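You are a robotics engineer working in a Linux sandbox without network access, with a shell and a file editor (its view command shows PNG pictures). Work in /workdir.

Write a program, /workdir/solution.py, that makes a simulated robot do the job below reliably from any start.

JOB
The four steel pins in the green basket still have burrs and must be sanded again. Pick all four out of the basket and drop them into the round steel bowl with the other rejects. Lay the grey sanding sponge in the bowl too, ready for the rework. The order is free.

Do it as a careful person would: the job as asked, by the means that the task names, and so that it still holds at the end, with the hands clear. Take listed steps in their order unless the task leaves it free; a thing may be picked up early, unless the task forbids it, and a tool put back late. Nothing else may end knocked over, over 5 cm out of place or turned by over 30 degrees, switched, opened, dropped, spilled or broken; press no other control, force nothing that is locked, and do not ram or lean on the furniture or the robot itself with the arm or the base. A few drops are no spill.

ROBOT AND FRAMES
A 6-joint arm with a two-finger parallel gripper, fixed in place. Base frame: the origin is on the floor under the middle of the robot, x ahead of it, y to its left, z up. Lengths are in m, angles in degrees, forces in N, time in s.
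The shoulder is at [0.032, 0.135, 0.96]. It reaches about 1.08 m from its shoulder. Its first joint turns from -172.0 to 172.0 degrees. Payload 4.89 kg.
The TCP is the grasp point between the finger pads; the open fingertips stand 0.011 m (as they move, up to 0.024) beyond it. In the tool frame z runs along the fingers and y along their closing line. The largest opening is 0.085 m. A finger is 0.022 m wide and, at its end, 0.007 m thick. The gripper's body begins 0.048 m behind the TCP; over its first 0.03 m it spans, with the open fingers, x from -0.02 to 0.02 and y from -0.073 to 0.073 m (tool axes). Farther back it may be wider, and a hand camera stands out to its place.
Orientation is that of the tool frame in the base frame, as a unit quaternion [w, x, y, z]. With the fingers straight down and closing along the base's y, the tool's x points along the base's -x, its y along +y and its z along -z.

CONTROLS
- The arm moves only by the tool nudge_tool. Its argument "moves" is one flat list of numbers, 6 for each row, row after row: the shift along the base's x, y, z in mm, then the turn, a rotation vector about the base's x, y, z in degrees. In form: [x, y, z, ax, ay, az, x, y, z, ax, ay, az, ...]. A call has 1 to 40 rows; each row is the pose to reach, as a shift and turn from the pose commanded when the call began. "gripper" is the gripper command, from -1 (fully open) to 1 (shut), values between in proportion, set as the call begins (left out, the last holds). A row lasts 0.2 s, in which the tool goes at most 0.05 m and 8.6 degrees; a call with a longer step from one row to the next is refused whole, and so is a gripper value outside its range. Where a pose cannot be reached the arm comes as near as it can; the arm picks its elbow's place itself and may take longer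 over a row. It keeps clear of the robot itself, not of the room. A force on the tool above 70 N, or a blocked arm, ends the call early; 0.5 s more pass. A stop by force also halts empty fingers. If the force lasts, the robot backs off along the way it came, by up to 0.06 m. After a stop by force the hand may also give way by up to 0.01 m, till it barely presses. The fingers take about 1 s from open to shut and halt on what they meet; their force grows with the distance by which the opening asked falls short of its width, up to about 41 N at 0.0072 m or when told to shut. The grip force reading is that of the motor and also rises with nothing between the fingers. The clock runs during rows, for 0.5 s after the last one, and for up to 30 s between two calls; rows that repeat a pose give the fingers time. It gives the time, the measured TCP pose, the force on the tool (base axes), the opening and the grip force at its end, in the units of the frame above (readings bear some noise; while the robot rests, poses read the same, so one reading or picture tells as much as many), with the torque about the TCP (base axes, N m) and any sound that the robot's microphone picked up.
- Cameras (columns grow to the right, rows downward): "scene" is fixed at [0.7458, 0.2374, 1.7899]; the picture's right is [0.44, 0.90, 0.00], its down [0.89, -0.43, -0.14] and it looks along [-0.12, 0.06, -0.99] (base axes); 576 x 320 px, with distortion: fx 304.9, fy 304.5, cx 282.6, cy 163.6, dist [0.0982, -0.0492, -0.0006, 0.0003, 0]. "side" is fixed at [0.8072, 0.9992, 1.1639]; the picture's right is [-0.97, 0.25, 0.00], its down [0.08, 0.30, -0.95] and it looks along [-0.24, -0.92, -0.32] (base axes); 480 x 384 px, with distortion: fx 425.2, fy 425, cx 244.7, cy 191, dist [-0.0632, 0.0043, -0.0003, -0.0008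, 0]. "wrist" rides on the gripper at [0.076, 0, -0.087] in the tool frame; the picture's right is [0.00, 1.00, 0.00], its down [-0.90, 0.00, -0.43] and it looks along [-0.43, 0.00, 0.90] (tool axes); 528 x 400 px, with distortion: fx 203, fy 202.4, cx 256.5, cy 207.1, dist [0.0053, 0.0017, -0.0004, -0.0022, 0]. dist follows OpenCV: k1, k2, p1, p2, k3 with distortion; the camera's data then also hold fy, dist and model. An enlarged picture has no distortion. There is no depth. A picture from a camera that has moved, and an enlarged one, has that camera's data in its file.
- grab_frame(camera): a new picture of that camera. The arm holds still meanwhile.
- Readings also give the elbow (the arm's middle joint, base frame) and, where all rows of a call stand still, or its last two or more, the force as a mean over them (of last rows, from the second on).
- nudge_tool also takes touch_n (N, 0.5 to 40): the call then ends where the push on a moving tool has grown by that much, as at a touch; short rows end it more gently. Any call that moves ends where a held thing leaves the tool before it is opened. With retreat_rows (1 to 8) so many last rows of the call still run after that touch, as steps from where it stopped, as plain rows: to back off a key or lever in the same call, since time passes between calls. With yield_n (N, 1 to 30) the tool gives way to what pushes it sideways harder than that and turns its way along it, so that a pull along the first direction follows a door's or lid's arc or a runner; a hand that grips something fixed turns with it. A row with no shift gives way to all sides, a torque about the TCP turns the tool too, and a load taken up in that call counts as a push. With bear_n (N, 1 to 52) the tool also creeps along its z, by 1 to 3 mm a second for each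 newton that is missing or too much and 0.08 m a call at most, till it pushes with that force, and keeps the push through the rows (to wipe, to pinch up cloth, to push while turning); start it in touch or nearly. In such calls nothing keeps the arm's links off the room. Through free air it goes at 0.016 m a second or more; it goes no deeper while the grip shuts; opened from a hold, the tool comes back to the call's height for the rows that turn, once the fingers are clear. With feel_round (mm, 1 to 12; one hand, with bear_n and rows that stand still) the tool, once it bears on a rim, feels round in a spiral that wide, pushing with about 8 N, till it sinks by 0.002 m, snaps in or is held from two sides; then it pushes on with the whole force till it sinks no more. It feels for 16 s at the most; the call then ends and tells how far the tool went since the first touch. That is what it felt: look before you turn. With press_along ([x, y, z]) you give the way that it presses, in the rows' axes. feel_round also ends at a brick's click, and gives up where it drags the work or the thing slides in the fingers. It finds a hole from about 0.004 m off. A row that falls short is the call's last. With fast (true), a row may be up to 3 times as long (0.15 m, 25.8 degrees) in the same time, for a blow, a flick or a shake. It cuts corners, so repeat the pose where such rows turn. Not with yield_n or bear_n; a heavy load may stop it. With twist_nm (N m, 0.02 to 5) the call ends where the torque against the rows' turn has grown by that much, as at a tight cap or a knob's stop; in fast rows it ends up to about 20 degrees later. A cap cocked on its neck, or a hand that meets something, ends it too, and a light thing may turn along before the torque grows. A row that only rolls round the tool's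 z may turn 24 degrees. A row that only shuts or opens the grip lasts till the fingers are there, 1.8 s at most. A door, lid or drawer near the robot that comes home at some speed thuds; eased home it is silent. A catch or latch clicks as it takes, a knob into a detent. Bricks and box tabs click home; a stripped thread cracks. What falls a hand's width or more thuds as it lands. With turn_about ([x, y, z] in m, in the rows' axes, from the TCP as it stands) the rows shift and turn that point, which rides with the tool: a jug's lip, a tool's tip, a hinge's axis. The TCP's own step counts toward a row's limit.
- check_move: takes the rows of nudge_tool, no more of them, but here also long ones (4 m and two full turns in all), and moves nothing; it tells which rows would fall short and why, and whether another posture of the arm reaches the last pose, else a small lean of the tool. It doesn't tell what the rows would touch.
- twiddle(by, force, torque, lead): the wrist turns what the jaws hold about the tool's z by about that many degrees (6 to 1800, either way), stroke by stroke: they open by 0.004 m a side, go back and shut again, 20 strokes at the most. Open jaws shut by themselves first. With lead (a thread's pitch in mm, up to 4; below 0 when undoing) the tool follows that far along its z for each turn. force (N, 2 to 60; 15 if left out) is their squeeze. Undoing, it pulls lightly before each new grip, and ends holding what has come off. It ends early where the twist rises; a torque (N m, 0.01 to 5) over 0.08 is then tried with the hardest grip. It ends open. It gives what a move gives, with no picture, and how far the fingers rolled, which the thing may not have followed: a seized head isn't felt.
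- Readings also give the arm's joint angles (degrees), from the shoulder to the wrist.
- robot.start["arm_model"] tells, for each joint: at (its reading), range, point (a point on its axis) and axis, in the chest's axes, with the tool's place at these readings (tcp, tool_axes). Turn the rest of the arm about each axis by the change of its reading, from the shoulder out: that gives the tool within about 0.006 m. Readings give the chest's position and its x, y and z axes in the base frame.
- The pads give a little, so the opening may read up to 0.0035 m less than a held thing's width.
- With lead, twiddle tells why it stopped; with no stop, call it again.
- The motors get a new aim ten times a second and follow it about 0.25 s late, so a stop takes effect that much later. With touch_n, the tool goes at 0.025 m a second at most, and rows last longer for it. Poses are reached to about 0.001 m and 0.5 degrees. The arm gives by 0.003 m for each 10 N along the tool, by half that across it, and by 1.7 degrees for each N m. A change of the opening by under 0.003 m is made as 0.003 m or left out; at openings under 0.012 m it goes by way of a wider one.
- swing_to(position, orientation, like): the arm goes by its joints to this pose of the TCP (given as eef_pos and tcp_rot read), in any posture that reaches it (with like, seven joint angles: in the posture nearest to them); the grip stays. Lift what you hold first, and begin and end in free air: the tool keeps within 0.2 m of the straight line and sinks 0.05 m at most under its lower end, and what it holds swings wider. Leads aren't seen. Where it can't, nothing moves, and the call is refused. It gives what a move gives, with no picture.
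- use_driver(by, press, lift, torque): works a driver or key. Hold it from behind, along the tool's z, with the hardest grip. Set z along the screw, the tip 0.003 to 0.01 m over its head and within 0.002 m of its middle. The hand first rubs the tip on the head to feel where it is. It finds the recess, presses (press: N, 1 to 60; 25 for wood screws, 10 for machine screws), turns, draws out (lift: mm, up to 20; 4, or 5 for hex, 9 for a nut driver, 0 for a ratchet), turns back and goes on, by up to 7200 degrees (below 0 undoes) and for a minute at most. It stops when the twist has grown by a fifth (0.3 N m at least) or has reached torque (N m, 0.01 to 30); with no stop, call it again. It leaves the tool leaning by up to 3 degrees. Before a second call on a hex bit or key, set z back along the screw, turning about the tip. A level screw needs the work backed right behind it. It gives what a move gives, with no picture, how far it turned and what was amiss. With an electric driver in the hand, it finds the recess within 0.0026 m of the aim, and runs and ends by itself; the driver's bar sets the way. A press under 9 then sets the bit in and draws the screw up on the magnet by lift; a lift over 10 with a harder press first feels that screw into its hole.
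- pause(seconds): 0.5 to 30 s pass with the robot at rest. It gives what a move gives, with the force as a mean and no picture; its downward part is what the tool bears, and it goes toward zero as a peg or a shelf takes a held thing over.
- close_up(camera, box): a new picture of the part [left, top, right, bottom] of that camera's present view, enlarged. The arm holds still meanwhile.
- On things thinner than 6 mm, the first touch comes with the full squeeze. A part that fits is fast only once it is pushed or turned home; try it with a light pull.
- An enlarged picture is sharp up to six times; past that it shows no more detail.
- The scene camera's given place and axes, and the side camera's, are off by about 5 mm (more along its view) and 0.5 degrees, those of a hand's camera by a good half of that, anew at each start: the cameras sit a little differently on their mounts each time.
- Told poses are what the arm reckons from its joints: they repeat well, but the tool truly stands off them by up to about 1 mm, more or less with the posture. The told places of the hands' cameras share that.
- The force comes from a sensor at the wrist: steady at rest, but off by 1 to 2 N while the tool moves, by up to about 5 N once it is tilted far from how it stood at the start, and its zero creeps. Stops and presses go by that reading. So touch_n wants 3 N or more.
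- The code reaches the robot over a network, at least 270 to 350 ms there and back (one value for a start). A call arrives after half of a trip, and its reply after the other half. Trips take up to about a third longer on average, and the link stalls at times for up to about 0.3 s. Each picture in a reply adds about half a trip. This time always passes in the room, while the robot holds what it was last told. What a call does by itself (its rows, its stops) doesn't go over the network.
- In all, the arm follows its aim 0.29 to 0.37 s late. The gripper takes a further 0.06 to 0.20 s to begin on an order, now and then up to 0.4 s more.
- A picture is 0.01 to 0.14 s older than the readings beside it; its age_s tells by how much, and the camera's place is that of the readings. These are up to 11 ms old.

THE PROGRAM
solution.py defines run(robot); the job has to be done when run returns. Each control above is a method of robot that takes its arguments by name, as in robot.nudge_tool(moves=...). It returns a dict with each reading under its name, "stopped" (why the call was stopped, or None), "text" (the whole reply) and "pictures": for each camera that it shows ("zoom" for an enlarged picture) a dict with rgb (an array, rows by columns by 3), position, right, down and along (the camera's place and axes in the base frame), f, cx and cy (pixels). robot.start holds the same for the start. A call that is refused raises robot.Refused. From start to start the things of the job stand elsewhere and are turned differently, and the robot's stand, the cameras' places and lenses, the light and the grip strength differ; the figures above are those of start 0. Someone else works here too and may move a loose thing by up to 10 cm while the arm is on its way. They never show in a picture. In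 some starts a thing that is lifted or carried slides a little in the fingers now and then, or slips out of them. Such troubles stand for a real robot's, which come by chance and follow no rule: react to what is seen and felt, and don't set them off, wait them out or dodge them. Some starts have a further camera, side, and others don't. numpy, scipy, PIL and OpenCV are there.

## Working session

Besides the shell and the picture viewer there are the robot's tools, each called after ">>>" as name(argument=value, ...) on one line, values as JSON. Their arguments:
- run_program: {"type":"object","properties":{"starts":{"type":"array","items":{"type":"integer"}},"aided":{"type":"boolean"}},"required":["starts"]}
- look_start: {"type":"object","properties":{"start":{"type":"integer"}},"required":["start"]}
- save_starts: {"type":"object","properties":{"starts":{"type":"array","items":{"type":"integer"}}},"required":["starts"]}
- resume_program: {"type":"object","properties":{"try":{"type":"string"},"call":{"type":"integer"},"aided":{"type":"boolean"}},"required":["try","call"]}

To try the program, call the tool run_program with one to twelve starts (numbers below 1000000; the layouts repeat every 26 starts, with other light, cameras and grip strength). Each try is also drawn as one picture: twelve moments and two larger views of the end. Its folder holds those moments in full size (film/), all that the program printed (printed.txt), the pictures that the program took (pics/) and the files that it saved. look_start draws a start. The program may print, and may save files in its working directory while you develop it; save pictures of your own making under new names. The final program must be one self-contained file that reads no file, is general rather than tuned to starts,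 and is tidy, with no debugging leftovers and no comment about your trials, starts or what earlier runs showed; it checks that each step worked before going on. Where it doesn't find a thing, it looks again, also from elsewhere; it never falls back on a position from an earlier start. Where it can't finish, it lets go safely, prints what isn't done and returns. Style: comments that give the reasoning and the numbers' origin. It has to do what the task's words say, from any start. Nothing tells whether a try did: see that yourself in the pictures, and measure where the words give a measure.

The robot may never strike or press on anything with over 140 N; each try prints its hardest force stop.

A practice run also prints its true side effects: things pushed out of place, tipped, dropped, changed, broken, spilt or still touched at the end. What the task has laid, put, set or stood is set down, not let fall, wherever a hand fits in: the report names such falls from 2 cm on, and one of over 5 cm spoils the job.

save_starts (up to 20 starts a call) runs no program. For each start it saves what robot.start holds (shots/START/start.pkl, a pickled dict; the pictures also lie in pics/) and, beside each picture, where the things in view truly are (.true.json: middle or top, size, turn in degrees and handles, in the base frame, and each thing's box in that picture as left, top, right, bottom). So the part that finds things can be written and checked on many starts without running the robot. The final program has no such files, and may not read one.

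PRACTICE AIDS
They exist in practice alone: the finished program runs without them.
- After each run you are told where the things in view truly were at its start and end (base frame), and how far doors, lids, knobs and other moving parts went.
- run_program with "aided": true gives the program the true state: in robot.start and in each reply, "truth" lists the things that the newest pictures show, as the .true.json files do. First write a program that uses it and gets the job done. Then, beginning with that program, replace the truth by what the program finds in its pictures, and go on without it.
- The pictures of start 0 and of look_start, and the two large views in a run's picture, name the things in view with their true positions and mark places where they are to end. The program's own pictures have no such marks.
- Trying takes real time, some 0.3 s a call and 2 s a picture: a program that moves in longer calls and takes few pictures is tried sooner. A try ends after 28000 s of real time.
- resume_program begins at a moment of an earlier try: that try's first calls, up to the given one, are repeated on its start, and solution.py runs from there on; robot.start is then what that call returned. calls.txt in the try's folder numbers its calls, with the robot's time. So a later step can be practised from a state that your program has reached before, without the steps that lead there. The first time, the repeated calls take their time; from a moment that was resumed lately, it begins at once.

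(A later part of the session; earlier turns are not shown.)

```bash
        would land: (middle, pose, view) each. The several places see under the rims."""
        bowl, basket = self.things[BOWL], self.things[BASKET]
        frame = level_frame(bearing(basket.xy - bowl.xy))
        for along in (0.24, 0.12, -0.02):
            self.hover(at_height(bowl.xy + along * frame[0], self.bench), FAR)
            whole = self.arm.picture()
            for tile in itertools.product((0.0, 0.19), (-0.095, 0.095)):
                middle = bowl.xy + tile @ frame
                yield middle, self.arm.pose, self.arm.close_up(whole, circle(middle, 0.12, self.bench))

    def stray_pins(self):
        """Pins on the bench that weren't there at first. Rough pins lie about too and look the
        same, so each view is taken again from the same pose and compared."""
        z = self.bench + PIN_AXIS
        strays, at = [], None
        for middle, pose, before in self.watch:
            if at is None or apart(pose.xyz, at.xyz) > 0.01:
                self.travel(pose)
                at, whole = pose, self.arm.picture()
            view = self.arm.close_up(whole, circle(middle, 0.12, self.bench))
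            for pin in find_pins(view, middle, 0.14, z):
                xy = grid(pin.xy, 0.03, PIN_CELL)
                along, across = pin_coordinates(xy, pin.xy, pin.yaw)
                core = (along < 0.014) & (across < 0.002)
                steel, seen = steel_map(before, xy, z)
                gain = (steel_map(view, xy, z)[0] - steel)[core].mean()
                if seen[core].all() and gain > 0.4:
                    strays.append(pin._replace(score=pin.score * gain))
        return sorted(strays, key=lambda pin: -pin.score)[:1]

    def take_pin(self, pins, on_bench):
        floor = self.bench + (0 if on_bench else FLOOR)
        walls = wall_points(self.things[BASKET])

        def ease(pin):
            others = pin_points([p for p in pins if p is not pin], floor)
            upright = [g for g in pin_grasps(pin, floor) if g.cost < 0.001]
            near = walls[np.linalg.norm(walls[:, :2] - pin.xy, axis=1) < 0.1]
            return best_grasp(upright, np.concatenate([near, others]))[0]

        wanted = max(pins, key=ease)
        z = floor + PIN_AXIS
        self.hover(at_height(wanted.xy, z), NEAR, wanted.yaw)
        whole = self.arm.picture()
        pins = find_pins(self.arm.close_up(whole, circle(wanted.xy, 0.055, z)), wanted.xy, 0.05, z)
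        pin = min(pins, key=lambda p: apart(p.xy, wanted.xy), default=None)
        if pin is None or apart(pin.xy, wanted.xy) > 0.008:
            raise Setback("the pin is no longer where it was seen")
        obstacles = np.concatenate([self.obstacles(whole, pin.xy),
                                    pin_points([p for p in pins if p is not pin], floor)])
        grasp = best_grasp(pin_grasps(pin, floor), obstacles, self.arm.in_reach)[1]
        if grasp is None:
            raise Setback("the pin is out of the arm's reach")

        # The pads must reach under the shank's middle, so they feel for the floor. Until it has
        # been felt once, its height is known to 12 mm; after that, a stop 3.5 mm high is a
        # finger on something else.
        doubt = 0.0035 if self.bench_felt else 0.014
        self.approach(grasp)
        touched = self.arm.feel(advanced(grasp.pose, doubt), 2 * doubt + 0.004)
        error = self.arm.pose.xyz[2] - grasp.pose.xyz[2]
        if error > doubt:
            raise Setback("a finger met something above the pin")
        lift = 0.0008 * touched + tip_reach(grasp.width) - tip_reach(grasp.opening)
        self.arm.move(self.arm.pose._replace(xyz=self.arm.pose.xyz + (0, 0, lift)))
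        self.arm.grip(0)
        # The pads give by up to 3.5 mm; with the head between them they stay 4.5 mm wider.
        if not -0.004 < self.arm.opening - grasp.width < 0.005:
            self.arm.grip(grasp.opening)
            raise Setback("the fingers didn't close on one pin")
        self.taken_at = grasp._replace(pose=self.arm.pose)
        if touched and not self.bench_felt:
            self.learn_height(error)

    def approach(self, grasp):
        self.travel(backed_to(grasp.pose, self.bench + TRAVEL))
        if abs(self.arm.opening - grasp.opening) > 0.002:
            self.arm.grip(grasp.opening)

    def over_bowl(self, yaw=None):
        xy = self.things[BOWL].xy
        return Pose(at_height(xy, self.bench + TRAVEL), bearing(xy) if yaw is None else yaw, UPRIGHT)

    def carry_to_bowl(self, yaw=None, held=()):
        """Go over the bowl and see, past what is held, that it is still there."""
        for _ in range(4):
            self.travel(self.over_bowl(yaw))
            last = self.things[BOWL]
            bowl = find(self.arm.picture(held=held), BOWL, last.xy, STRAY, last.z)
            if bowl is None:
                self.locate(BOWL)
            elif apart(bowl.xy, last.xy) > 0.005:
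                self.things[BOWL] = bowl._replace(z=last.z)
            else:
                return
        raise Setback("the bowl isn't where it was seen")

    def bowl_changed(self):
        """Whether the bowl's floor looks different from the last time, seen from the same pose."""
        self.travel(self.over_bowl())
        xy, z = self.things[BOWL].xy, self.bench + FLOOR + PIN_AXIS
        view = self.arm.close_up(self.arm.picture(), circle(xy, 0.055, z))
        before, self.bowl_before = self.bowl_before, (view, xy)
        if before is None:
            return False
        cells = grid((0, 0), 0.05, 0.001)
        (new, seen), (old, seen_too) = (v.sample(cv2.GaussianBlur(v.light, (0, 0), 2), cells + at, z)
                                        for v, at in (self.bowl_before, before))
        inside = seen & seen_too & (np.linalg.norm(cells, axis=-1) < 0.05)
        change = (new - old)[inside]
        # A pin covers about 200 mm2, a quarter of which changes clearly on any ground.
        area = (np.abs(change - np.median(change)) > 0.25).sum()
        print("bowl change", area)
        return area > 50

    def drop_pin(self):
        try:
            self.carry_to_bowl()
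            # With the fingertips 2 cm over the bowl's floor they clear two layers of pins, and
            # the pin is far too low to bounce out.
            low = backed_to(self.arm.pose, self.bench + FLOOR + 0.02 + tip_reach(self.arm.opening))
            self.arm.feel(low, 0)
            if self.arm.pose.xyz[2] - low.xyz[2] > 0.015:
                raise Setback("the hand met something over the bowl")
            if self.arm.opening < self.taken_at.width / 2:
                raise Slip("the fingers are empty")
        except Slip:
            self.let_go()
            self.pins_fell_in += self.bowl_changed()
            raise
        self.arm.grip(max(self.taken_at.opening, SLIM))
        self.taken_at = None
        if not self.bowl_changed():
            raise Setback("no new pin shows in the bowl")
        self.pins_in += 1

    def move_pins(self):
        self.locate(BASKET)
        self.watch = list(self.bench_views())
        self.bowl_changed()
        empty_looks = 0
        for _ in range(4 * PIN_COUNT):
            try:
                pins, on_bench = self.pins_in_basket(), False
                if not pins and self.pins_in < PIN_COUNT:
                    pins, on_bench = self.stray_pins(), True
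                if pins:
                    self.take_pin(pins, on_bench)
                    self.drop_pin()
                elif self.pins_in + self.pins_fell_in >= PIN_COUNT or empty_looks:
                    return
                else:
                    empty_looks += 1
            except Setback as setback:
                print(f"pin: {setback}")
                self.let_go()

    # ---- sponge ----

    def take_sponge(self):
        sponge = self.things[SPONGE]
        whole = self.arm.picture()
        grasp = best_grasp(sponge_grasps(sponge), self.obstacles(whole, sponge.xy), self.arm.in_reach)[1]
        if grasp is None:
            raise Setback("the sponge is out of the arm's reach")
        self.approach(grasp)
        again = find(self.arm.picture(), SPONGE, sponge.xy, 0.03, sponge.z)
        if not again or apart(again.xy, sponge.xy) > 0.007:
            raise Setback("the sponge is no longer where it was seen")
        if self.arm.feel(grasp.pose, 0) and self.arm.pose.xyz[2] - grasp.pose.xyz[2] > 0.006:
            raise Setback("a finger met something beside the sponge")
        self.arm.grip(SQUEEZE)
        if self.arm.reading["gripper_force"] < 1.5:
            self.arm.grip(grasp.opening)
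            raise Setback("the fingers closed on nothing")
        self.taken_at = grasp._replace(pose=self.arm.pose)
        return attitude(self.arm.pose).inv().apply(at_height(sponge.xy, sponge.z) - self.arm.pose.xyz)

    def lay_sponge(self, top):
        """`top` is the middle of the sponge's top in the tool frame."""
        box = top + list(itertools.product((-0.058, 0.058), (-0.04, 0.04), (-0.004, 0.03)))
        self.carry_to_bowl(self.arm.pose.yaw, box)
        here = self.arm.pose
        xyz = at_height(self.things[BOWL].xy, self.bench + FLOOR + SPONGE.height)
        low = here._replace(xyz=xyz - attitude(here).apply(top))
        self.arm.go(backed_to(low, here.xyz[2]))
        # Its corners meet the bowl's wall, or its underside the pins, about 2 cm over the floor.
        self.arm.feel(low, 0.04)
        if self.arm.pose.xyz[2] - low.xyz[2] > 0.045:
            raise Setback("the sponge met the bowl's rim")
        self.arm.grip(0.078)
        self.taken_at = None
        self.things[SPONGE] = self.things[SPONGE]._replace(xy=xyz[:2])

    def move_sponge(self):
        for attempts_left in range(6, -1, -1):
            try:
                self.rise()
                self.locate(SPONGE)
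                sponge, bowl = self.things[SPONGE], self.things[BOWL]
                if apart(sponge.xy, bowl.xy) < 0.1:
                    bowl = find(self.arm.picture(), BOWL, bowl.xy, STRAY, bowl.z) or bowl
                    print("sponge", apart(sponge.xy, bowl.xy), sponge.z - bowl.z, sponge.support)
                    # Farther off the middle, or higher, it would be hanging on the rim.
                    self.sponge_in = apart(sponge.xy, bowl.xy) < 0.022 and sponge.z < bowl.z + 0.008
                if self.sponge_in or not attempts_left:
                    return
                self.lay_sponge(self.take_sponge())
            except Setback as setback:
                print(f"sponge: {setback}")
                self.let_go()

    # ---- the whole ----

    def holding(self):
        return (self.taken_at is not None and self.arm.opening > 0.003
                and self.arm.reading["gripper_force"] > 1.5)

    def let_go(self):
        """Empty the hand: what it still holds goes back, by feel, to where it was taken."""
        if self.taken_at is None:
            return
        grasp = self.taken_at
        self.arm.pause(1.5)     # lets a fallen thing come to rest, and the fingers close up
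        try:
            if self.holding():
                self.travel(backed_to(grasp.pose, self.bench + TRAVEL))
                self.arm.feel(grasp.pose)
        except Setback as setback:
            print(f"putting it back: {setback}")
        self.arm.grip(max(grasp.opening, SLIM))
        self.taken_at = None

    def prepare(self):
        self.first_look()
        self.arm.grip(SLIM)
        self.calibrate()

    def withdraw(self):
        self.let_go()
        self.rise()
        here = self.arm.pose
        self.arm.move(Pose(at_height(0.6 * heading(bearing(here.xyz)), self.bench + 0.3),
                           here.yaw, UPRIGHT))


WORKSPACE = np.array([0.5, 0.15]), 0.8      # middle and radius of what lies in the arm's reach


def run(robot):
    job = Job(robot)
    try:
        job.prepare()
        job.move_pins()
        job.move_sponge()
    except (Setback, robot.Refused) as reason:
        print(f"giving up: {reason}")
    try:
        job.withdraw()
    except (Setback, robot.Refused) as reason:
        print(f"withdrawing: {reason}")
    missing = PIN_COUNT - job.pins_in - job.pins_fell_in
    if missing > 0:
        print(f"not done: {missing} of the {PIN_COUNT} pins didn't reach the bowl")
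    if not job.sponge_in:
        print("not done: the sponge isn't in the bowl")
    if missing <= 0 and job.sponge_in:
        print("done: the pins and the sponge are in the bowl")
E
cat > dev/parts/z_log.py <<'E'


# ===== dev logging =====
import pickle as _pk, builtins as _b, time as _t
_F = open('notes.txt', 'w'); _LOG = []
def note(*a): _F.write(' '.join(map(str, a)) + '\n'); _F.flush()
def print(*a):
    note('PRINT', *a)
    if not str(a[0]).startswith(('bowl change', 'sponge ')) and a[0] != 'sponge': _b.print(*a)
np.set_printoptions(precision=4, suppress=True, linewidth=200)
class Spy:
    def __init__(s, r): s.r = r; s.start = r.start; s.Refused = r.Refused; s.n = 0; s.hook = None
    def __getattr__(s, k):
        f = getattr(s.r, k)
        def call(**kw):
            r = s.hook(s, k, kw) if s.hook else None
            if r is None: r = f(**kw)
            s.n += 1
            if k == 'nudge_tool':
                note(s.n, r['clock'], len(kw['moves']) // 6, {a: b for a, b in kw.items() if a != 'moves'}, r['eef_pos'], r['wrist_force'], r['opening'], r['gripper_force'], (r['stopped'] or '')[:70], [l for l in r['text'].split('\n') if 'ound' in l and 'allow' not in l or 'heard' in l])
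            return r
        return call
def _wrap(cls, name, show):
    f = getattr(cls, name) if cls else globals()[name]
    def g(*a, **k):
        r = f(*a, **k); note('  ', name, show(a, r)); return r
    setattr(cls, name, g) if cls else globals().__setitem__(name, g)
_wrap(None, 'find', lambda a, r: (a[1].name, r and (r.xy, round(r.yaw), round(r.z, 4), round(r.support, 2))))
_wrap(None, 'find_pins', lambda a, r: ' '.join(f'{p.xy}{p.yaw:.0f}/{p.score:.2f}' for p in r[:6]) + f' n={len(r)}')
_wrap(None, 'best_grasp', lambda a, r: len(a) > 2 and r[1] and (round(r[0], 4), round(r[1].cost, 4), r[1].pose.xyz, round(r[1].pose.yaw), np.array(r[1].pose.lean), r[1].opening))
_wrap(Job, 'calibrate', lambda a, r: (a[0].arm.camera_shift, a[0].bench, a[0].things[BOWL].xy))
_wrap(Job, 'learn_height', lambda a, r: (a[1], a[0].bench))
_hv = Arm.hand_view
def _hv2(s, pic, held=()):
    v = _hv(s, pic, held)
    _LOG.append(dict(n=s.robot.n, pic={k: x for k, x in pic.items() if k != 'rgb'}, png=cv2.imencode('.png', pic['rgb'])[1], pos=v.pos.copy(), cast=v.cast, blind=cv2.imencode('.png', v.blind)[1], pose=tuple(s.pose), opening=s.opening))
    return v
Arm.hand_view = _hv2
_run = run
SETUP = None
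def run(robot):
    spy = Spy(robot); t0 = _t.process_time()
    try:
        if SETUP: SETUP(spy)
        _run(spy)
    finally:
        note('CPU', _t.process_time() - t0); _pk.dump(_LOG, open('log.pkl', 'wb'))
E
cat > dev/build.sh <<'E'
#!/bin/bash
cd /workdir; cat dev/parts/a_view.py dev/parts/b_job.py > dev/sol.py; cp dev/sol.py solution.py
for f in "$@"; do cat dev/parts/$f.py >> solution.py; done; python3 -m py_compile solution.py; rm -rf __pycache__
E
chmod +x dev/build.sh; dev/build.sh z_log; python3 dev/t4.py
```

```text
shots/31 bowl rival [-0.01  0.56] 0.82003766 0.7833333333333333 0.84685606 0.85
shots/4 bowl rival [0.06 0.42] 0.7519597 0.6333333333333333 0.82681274 0.8083333333333333
shots/6 sponge rival [1.31 0.14] 0.9358506 0.8522727272727273 0.9958904 1.0
err z score support plain badscore badsup badprod ratio
basket 40
[[  2.51 -16.63   0.58   0.76   1.     0.     0.     0.     0.  ]
 [  6.88  -2.53   0.67   0.9    1.     0.43   0.5    0.21   0.35]
 [ 13.41  11.89   0.82   0.96   1.     0.7    0.63   0.33   0.55]]
bowl 40
[[  0.06 -18.24   0.73   0.76   1.     0.43   0.3    0.14   0.16]
 [  7.04  -1.14   0.83   0.83   1.     0.54   0.45   0.24   0.33]
 [ 15.49  19.21   0.99   1.     1.     0.82   0.78   0.64   0.89]]
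sponge 40
[[  1.01 -27.84   0.96   0.97   0.98   0.     0.     0.     0.  ]
 [  7.69   0.53   0.99   1.     1.     0.65   0.49   0.34   0.35]
 [ 20.07  26.72   1.     1.     1.     0.94   0.85   0.8    0.8 ]]
```

>>> run_program(starts=[13])

```text
start 13: the program ran to its end; ended at 652 s after 410 calls; force stops 0; side effects: none; picture: runs/008_start13/film.png
truly, at the start (base frame, m): finished pin middle [0.71, 0.554, 0.787], turned 53.0 degrees; steel bowl middle [0.76, 0.279, 0.809], turned -45.0 degrees; finished pin middle [0.71, 0.586, 0.787], turned -104.0 degrees; finished pin middle [0.668, 0.612, 0.787], turned 30.0 degrees; finished pin middle [0.683, 0.637, 0.787], turned -47.0 degrees; sanding sponge middle [0.938, 0.129, 0.793]; green basket middle [0.691, 0.599, 0.817], turned -51.0 degrees; rejected pin middle [0.748, 0.271, 0.788], turned -37.0 degrees
truly, at the end (base frame, m): finished pin middle [0.763, 0.277, 0.795], turned 13.0 degrees; steel bowl middle [0.76, 0.279, 0.809], turned -45.0 degrees; finished pin middle [0.759, 0.285, 0.795], turned -166.0 degrees; finished pin middle [0.761, 0.258, 0.792], turned 56.0 degrees; finished pin middle [0.751, 0.258, 0.792], turned 49.0 degrees; sanding sponge middle [0.938, 0.131, 0.793]; rejected pin middle [0.748, 0.271, 0.788], turned -37.0 degrees; rejected pin middle [0.771, 0.29, 0.788], turned -52.0 degrees; rough pin middle [0.878, 0.255, 0.784], turned 107.0 degrees
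truly, parts that move: on-off key slides from 0 (shut) to 2 (open) mm: -0 at the start, -0 to -0 on the way, -0 at the end
sponge: the bowl isn't where it was seen
sponge: the bowl isn't where it was seen
sponge: the bowl isn't where it was seen
sponge: the bowl isn't where it was seen
sponge: the bowl isn't where it was seen
sponge: the bowl isn't where it was seen
not done: the sponge isn't in the bowl
```

```bash
cd /workdir; ls; ls runs/008_start13; cat runs/008_start13/notes.txt | head -150; wc dev/parts/*
```

```text
dev
pics
runs
shots
solution.py
start0
calls.txt
film
film.png
log.pkl
notes.txt
pics
printed.txt
solution.py
   find ('basket', (array([0.691 , 0.6021]), 40, np.float64(0.8546), np.float64(0.88)))
   find ('bowl', (array([0.7629, 0.2819]), 0, np.float64(0.8436), np.float64(0.78)))
   find ('sponge', (array([0.9415, 0.1336]), 73, np.float64(0.811), np.float64(1.0)))
1 3.7 1 {'gripper': 0.5529411764705883} [0.4607, 0.379, 1.1114] [-0.1, -0.2, 0.1] 0.0189 0.0  []
3 7.4 12 {} [0.8173, 0.3021, 0.9575] [-1.1, -0.2, 0.1] 0.0189 0.0  []
   find ('bowl', (array([0.7632, 0.2785]), 0, np.float64(0.8333), np.float64(0.83)))
7 10.4 4 {} [0.8179, 0.2981, 0.9518] [-0.7, 0.4, -0.4] 0.0189 0.1  []
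   find ('bowl', (array([0.7635, 0.2785]), 0, np.float64(0.8332), np.float64(0.83)))
11 15.3 13 {} [0.7969, 0.2312, 0.9518] [-0.4, -0.4, -0.6] 0.0189 0.1  []
   find ('bowl', (array([0.7608, 0.2765]), 0, np.float64(0.8331), np.float64(0.78)))
15 21.9 22 {} [0.7557, 0.3344, 0.9516] [0.0, -0.7, 0.0] 0.0189 0.0  []
   find ('bowl', (array([0.762 , 0.2815]), 0, np.float64(0.833), np.float64(0.81)))
   calibrate (array([0.0023, 0.0013, 0.    ]), np.float64(0.7784944745567968), array([0.7607, 0.279 ]))
20 26.6 11 {} [0.637, 0.6225, 1.0496] [-0.1, -0.7, -0.1] 0.0189 0.1  []
   find ('basket', (array([0.693 , 0.5996]), 40, np.float64(0.8452), np.float64(0.88)))
25 32.3 15 {} [0.7161, 0.5173, 1.0553] [-1.1, -0.3, 0.0] 0.0189 0.0  []
32 37.1 6 {} [0.7748, 0.4177, 1.0514] [-0.4, 0.2, -0.1] 0.0189 0.1  []
39 42.0 7 {} [0.8072, 0.2736, 1.052] [0.0, -0.2, -0.8] 0.0189 0.0  []
45 46.7 7 {} [0.7608, 0.2792, 0.8963] [0.2, 0.2, 0.0] 0.0189 0.0  []
50 52.8 18 {} [0.6386, 0.6201, 1.0494] [0.1, -1.0, -2.1] 0.0189 0.0  []
   find ('basket', (array([0.6931, 0.5996]), 40, np.float64(0.8451), np.float64(0.88)))
   find_pins [0.6841 0.6371]133/0.90 [0.7117 0.5866]76/0.88 [0.6694 0.6105]-150/0.80 [0.7111 0.5533]53/0.78 n=4
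   best_grasp False
   best_grasp False
   best_grasp False
   best_grasp False
55 58.0 10 {} [0.7127, 0.632, 0.9092] [-0.2, -0.4, -0.2] 0.0189 0.1  []
   find_pins [0.669  0.6111]-151/0.92 [0.7109 0.5869]77/0.92 [0.7106 0.5541]54/0.81 n=3
   best_grasp (np.float64(0.003), np.float64(0.0), array([0.7109, 0.5869, 0.8048]), 77, array([ 0., -0.]), 0.019)
59 61.4 5 {} [0.711, 0.5869, 0.8966] [-0.8, -0.1, -0.1] 0.0189 0.0  []
60 66.0 18 {'touch_n': 5} [0.7107, 0.5873, 0.8226] [-0.6, -0.7, -0.4] 0.0189 0.1  []
61 69.0 19 {'touch_n': 3} [0.7109, 0.5873, 0.8071] [-0.3, 0.1, 1.1] 0.0189 0.2 stopped in row 11: the force on the tool changed by as much as was ask []
62 70.8 4 {} [0.7107, 0.5875, 0.8079] [0.2, -0.5, 0.1] 0.0189 0.0  []
63 72.4 1 {'gripper': 1.0} [0.7107, 0.5875, 0.8079] [0.3, -0.6, 0.1] 0.0063 40.7  []
   learn_height (np.float64(0.002255075616213631), np.float64(0.7807495501730104))
64 74.8 7 {} [0.7111, 0.5874, 0.8991] [-0.2, -0.3, -0.5] 0.0063 41.3  []
65 78.6 14 {} [0.7604, 0.2785, 0.8986] [-0.2, -0.5, -0.3] 0.0063 40.6  []
   find ('bowl', (array([0.7604, 0.279 ]), 0, np.float64(0.8353), np.float64(1.0)))
67 83.7 18 {'touch_n': 5} [0.7606, 0.2786, 0.8274] [-0.6, -0.2, 0.3] 0.0063 40.7  []
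68 85.3 1 {'gripper': 0.5529411764705883} [0.7606, 0.2786, 0.8274] [-0.6, -0.1, 0.3] 0.0189 0.0  []
69 87.5 6 {} [0.7605, 0.2784, 0.8992] [0.1, -0.3, -0.2] 0.0189 0.2  []
70 89.2 4 {} [0.7604, 0.2784, 0.8991] [0.2, -0.3, -0.2] 0.0189 0.1  []
PRINT bowl change 167
75 95.3 18 {} [0.6392, 0.6212, 1.0514] [-0.1, -0.9, -0.4] 0.0189 0.0  []
   find ('basket', (array([0.6926, 0.5992]), 40, np.float64(0.8471), np.float64(0.87)))
   find_pins [0.6839 0.6367]133/0.90 [0.6691 0.6103]-151/0.79 [0.7108 0.5529]54/0.77 n=3
   best_grasp False
   best_grasp False
   best_grasp False
80 101.7 16 {} [0.7073, 0.6268, 0.9131] [-1.2, -0.1, 0.0] 0.0189 0.0  []
   find_pins [0.6831 0.6371]132/0.94 [0.6688 0.6113]-150/0.88 n=2
   best_grasp (np.float64(0.003), np.float64(0.0), array([0.6688, 0.6113, 0.8071]), 30, array([ 0., -0.]), 0.019)
84 105.1 5 {} [0.6687, 0.6118, 0.8991] [0.2, -0.2, 0.5] 0.0189 0.0  []
85 110.0 20 {'touch_n': 5} [0.6693, 0.6113, 0.8141] [-0.1, -0.8, 0.4] 0.0189 0.1  []
86 112.3 9 {'touch_n': 3} [0.6692, 0.6114, 0.8071] [0.0, -0.3, 0.4] 0.0189 0.0 stopped in row 8: the force on the tool changed by as much as was aske []
87 114.1 4 {} [0.6689, 0.6107, 0.8088] [-0.1, -0.7, -0.1] 0.0189 0.1  []
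88 115.9 1 {'gripper': 1.0} [0.6687, 0.6107, 0.8087] [0.0, -0.5, 0.0] 0.0063 40.9  []
89 118.2 7 {} [0.6682, 0.6115, 0.898] [-1.0, -0.4, -0.8] 0.0063 41.2  []
90 122.2 15 {} [0.7609, 0.2785, 0.8989] [-0.7, 0.4, -0.2] 0.0063 41.0  []
   find ('bowl', (array([0.7603, 0.2791]), 0, np.float64(0.8353), np.float64(1.0)))
92 127.3 18 {'touch_n': 5} [0.7606, 0.2783, 0.8273] [0.2, -0.3, 0.1] 0.0063 41.0  []
93 128.8 1 {'gripper': 0.5529411764705883} [0.7606, 0.2782, 0.8274] [-0.5, -0.7, 0.1] 0.0189 0.1  []
94 131.0 6 {} [0.7603, 0.278, 0.8991] [0.0, -0.3, 0.1] 0.0189 0.0  []
95 132.8 4 {} [0.7613, 0.2787, 0.8986] [-0.9, -0.1, 0.1] 0.0189 0.1  []
PRINT bowl change 420
100 138.9 18 {} [0.638, 0.6199, 1.0517] [-0.4, -0.8, -0.6] 0.0189 0.0  []
   find ('basket', (array([0.6927, 0.5995]), 40, np.float64(0.8474), np.float64(0.87)))
   find_pins [0.6836 0.637 ]133/0.88 [0.7107 0.5531]53/0.78 n=2
   best_grasp False
   best_grasp False
104 143.2 7 {} [0.6445, 0.6795, 0.9069] [-0.6, -0.5, 0.8] 0.0189 0.0  []
   find_pins [0.6827 0.6375]134/0.89 n=1
   best_grasp (np.float64(0.003), np.float64(0.0), array([0.6827, 0.6375, 0.8071]), -46, array([-0., -0.]), 0.019)
108 150.7 26 {} [0.6829, 0.637, 0.8983] [-0.6, 0.2, 0.2] 0.0189 0.0  []
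109 155.7 20 {'touch_n': 5} [0.6833, 0.6377, 0.8149] [-0.3, -0.2, 0.3] 0.0189 0.0  []
110 158.2 9 {'touch_n': 3} [0.6824, 0.6377, 0.807] [-0.1, -0.2, 1.2] 0.0189 0.2 stopped in row 8: the force on the tool changed by as much as was aske []
111 160.0 4 {} [0.6828, 0.6376, 0.8081] [-0.2, 0.2, 0.0] 0.0189 0.0  []
112 161.7 1 {'gripper': 1.0} [0.6828, 0.6376, 0.8081] [-0.3, 0.1, 0.1] 0.0063 41.0  []
113 164.1 7 {} [0.683, 0.6369, 0.8987] [-0.8, -0.3, -0.2] 0.0063 40.5  []
114 168.3 16 {} [0.7605, 0.2793, 0.8986] [-0.2, 0.4, 0.3] 0.0063 40.5  []
   find ('bowl', (array([0.7602, 0.2791]), 0, np.float64(0.8351), np.float64(1.0)))
116 173.3 18 {'touch_n': 5} [0.7605, 0.2793, 0.8278] [-0.3, 0.2, 0.5] 0.0063 41.0  []
117 174.9 1 {'gripper': 0.5529411764705883} [0.7605, 0.2793, 0.8279] [-0.3, 0.1, 0.3] 0.0189 0.1  []
118 177.1 6 {} [0.7608, 0.2793, 0.8989] [-0.7, -0.9, -0.4] 0.0189 0.0  []
119 178.9 4 {} [0.7608, 0.2783, 0.8988] [-0.9, -0.3, -0.3] 0.0189 0.0  []
PRINT bowl change 562
124 184.9 18 {} [0.6387, 0.6201, 1.0515] [-0.2, -0.7, -0.6] 0.0189 0.1  []
   find ('basket', (array([0.6927, 0.5993]), 40, np.float64(0.8473), np.float64(0.88)))
   find_pins [0.7107 0.553 ]53/0.76 n=1
   best_grasp False
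129 190.8 13 {} [0.7326, 0.5887, 0.913] [0.0, -0.3, 0.6] 0.0189 0.1  []
   find_pins [0.7099 0.5536]53/0.84 n=1
   best_grasp (np.float64(0.0026), np.float64(0.0), array([0.7099, 0.5536, 0.8071]), 53, array([ 0., -0.]), 0.019)
133 194.1 5 {} [0.7099, 0.554, 0.8986] [0.1, -0.1, 1.0] 0.0189 0.2  []
134 199.1 20 {'touch_n': 5} [0.7099, 0.5541, 0.8147] [-0.4, -0.1, 0.8] 0.0189 0.1  []
135 201.5 9 {'touch_n': 3} [0.7098, 0.5534, 0.807] [-0.3, -0.7, 1.1] 0.0189 0.1 stopped in row 8: the force on the tool changed by as much as was aske []
136 203.3 4 {} [0.7097, 0.5535, 0.8081] [-0.4, -0.5, 0.7] 0.0189 0.1  []
137 204.8 1 {'gripper': 1.0} [0.7097, 0.5535, 0.808] [-0.2, -0.4, 0.8] 0.0063 40.2  []
138 207.2 7 {} [0.7097, 0.5542, 0.8986] [-0.2, -0.7, -0.5] 0.0063 40.6  []
139 210.8 13 {} [0.7612, 0.2785, 0.8994] [0.6, -0.5, -0.2] 0.0063 41.0  []
   find ('bowl', (array([0.7601, 0.2792]), 0, np.float64(0.8352), np.float64(1.0)))
141 215.8 18 {'touch_n': 5} [0.7609, 0.2787, 0.8271] [-0.3, 0.1, 0.9] 0.0063 40.5  []
142 217.8 1 {'gripper': 0.5529411764705883} [0.7609, 0.2787, 0.8271] [-0.1, 0.1, 0.7] 0.0189 0.0  []
143 220.0 6 {} [0.7606, 0.2787, 0.8989] [0.1, -0.5, 0.0] 0.0189 0.1  []
144 221.7 4 {} [0.7606, 0.2787, 0.8988] [0.0, -0.6, 0.0] 0.0189 0.0  []
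PRINT bowl change 768
149 228.0 18 {} [0.6388, 0.6199, 1.0516] [-0.1, -0.6, -0.8] 0.0189 0.0  []
   find ('basket', (array([0.693 , 0.5995]), 40, np.float64(0.8475), np.float64(0.89)))
   find_pins  n=0
154 235.0 19 {} [0.9828, 0.1395, 0.9314] [0.1, 0.3, -0.4] 0.0189 0.1  []
   find ('sponge', (array([0.9384, 0.1288]), 73, np.float64(0.8045), np.float64(0.91)))
   best_grasp (0.003, 0.0, array([0.9382, 0.1291, 0.8083]), 73, array([ 0., -0.]), 0.085)
159 240.5 13 {} [0.9377, 0.1293, 0.8985] [0.0, -0.5, 0.4] 0.0189 0.1  []
160 242.5 1 {'gripper': -1.0} [0.9377, 0.1293, 0.8984] [0.0, -0.4, 0.3] 0.0853 0.1  []
   find ('sponge', (array([0.9373, 0.1257]), 73, np.float64(0.8042), np.float64(0.94)))
162 248.4 22 {'touch_n': 5} [0.9381, 0.1295, 0.808] [-0.3, -1.2, 0.1] 0.0853 0.0  []
163 250.2 1 {'gripper': -0.22352941176470575} [0.9386, 0.1293, 0.8105] [-0.1, -0.4, 3.1] 0.0531 5.2  []
164 252.5 7 {} [0.9388, 0.1292, 0.8963] [0.1, 0.0, -0.6] 0.0527 3.0  []
165 255.7 11 {} [0.7609, 0.2789, 0.8986] [0.1, -0.9, -0.3] 0.0527 2.8  []
   find ('bowl', None)
168 259.4 10 {} [0.8144, 0.299, 0.9542] [-0.4, -0.8, -0.4] 0.0527 3.2  []
   find ('bowl', (array([0.7606, 0.2789]), 0, np.float64(0.8353), np.float64(0.51)))
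171 263.4 10 {} [0.761, 0.2792, 0.8983] [0.4, -0.2, 0.2] 0.0527 3.2  []
   find ('bowl', None)
174 267.3 10 {} [0.8148, 0.2991, 0.9533] [-0.6, -1.0, -0.7] 0.0527 2.9  []
   find ('bowl', (array([0.7606, 0.2789]), 0, np.float64(0.8356), np.float64(0.51)))
177 271.2 10 {} [0.761, 0.2785, 0.8991] [-0.7, 0.0, 0.4] 0.0527 3.1  []
   find ('bowl', None)
180 274.9 10 {} [0.8145, 0.2993, 0.9536] [-0.3, -0.6, -1.0] 0.0527 3.2  []
   find ('bowl', (array([0.7607, 0.2789]), 0, np.float64(0.8355), np.float64(0.51)))
183 278.8 10 {} [0.7611, 0.279, 0.8986] [0.1, -0.5, -0.3] 0.0527 2.7  []
   find ('bowl', None)
186 282.6 10 {} [0.815, 0.2988, 0.9537] [-1.1, -0.8, -0.8] 0.0527 3.0  []
   find ('bowl', (array([0.7606, 0.2789]), 0, np.float64(0.8353), np.float64(0.51)))
PRINT sponge: the bowl isn't where it was seen
190 289.0 11 {} [0.9385, 0.1292, 0.8988] [-0.1, -1.2, -0.9] 0.0527 3.5  []
191 293.4 17 {'touch_n': 5} [0.9384, 0.1294, 0.831] [-0.4, -0.9, -0.1] 0.0527 3.2  []
192 297.1 14 {'touch_n': 3} [0.9388, 0.1291, 0.8111] [-1.0, -1.3, 2.4] 0.0531 4.4  []
193 298.9 1 {'gripper': -1.0} [0.9388, 0.129, 0.8105] [-0.3, -0.5, 0.0] 0.0853 0.0  []
194 301.3 7 {} [0.9384, 0.1292, 0.8984] [-0.3, -0.9, -1.3] 0.0853 0.0  []
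197 305.4 13 {} [0.9791, 0.1344, 0.9305] [-0.6, -1.3, -0.2] 0.0853 0.0  []
   find ('sponge', (array([0.9388, 0.1288]), 74, np.float64(0.8043), np.float64(0.91)))
   best_grasp (0.003, 0.0, array([0.9385, 0.129 , 0.8082]), 74, array([ 0., -0.]), 0.085)
202 311.0 13 {} [0.9385, 0.129, 0.8985] [-0.4, -1.0, -0.2] 0.0853 0.0  []
   find ('sponge', (array([0.9378, 0.1253]), 74, np.float64(0.8041), np.float64(0.93)))
204 317.1 22 {'touch_n': 5} [0.9385, 0.1292, 0.808] [-0.7, 0.0, 0.0] 0.0853 0.0  []
205 318.9 1 {'gripper': -0.22352941176470575} [0.9387, 0.129, 0.8101] [-1.2, -0.8, 3.7] 0.0531 4.7  []
206 321.2 7 {} [0.9381, 0.1296, 0.897] [0.0, -0.6, -0.4] 0.0527 3.0  []
207 324.4 11 {} [0.7609, 0.2792, 0.8992] [-0.4, -1.1, -0.2] 0.0527 3.0  []
   find ('bowl', None)
  370  2356 17782 dev/parts/a_view.py
  721  3910 34425 dev/parts/b_job.py
   47   305  2416 dev/parts/z_log.py
 1138  6571 54623 total
```

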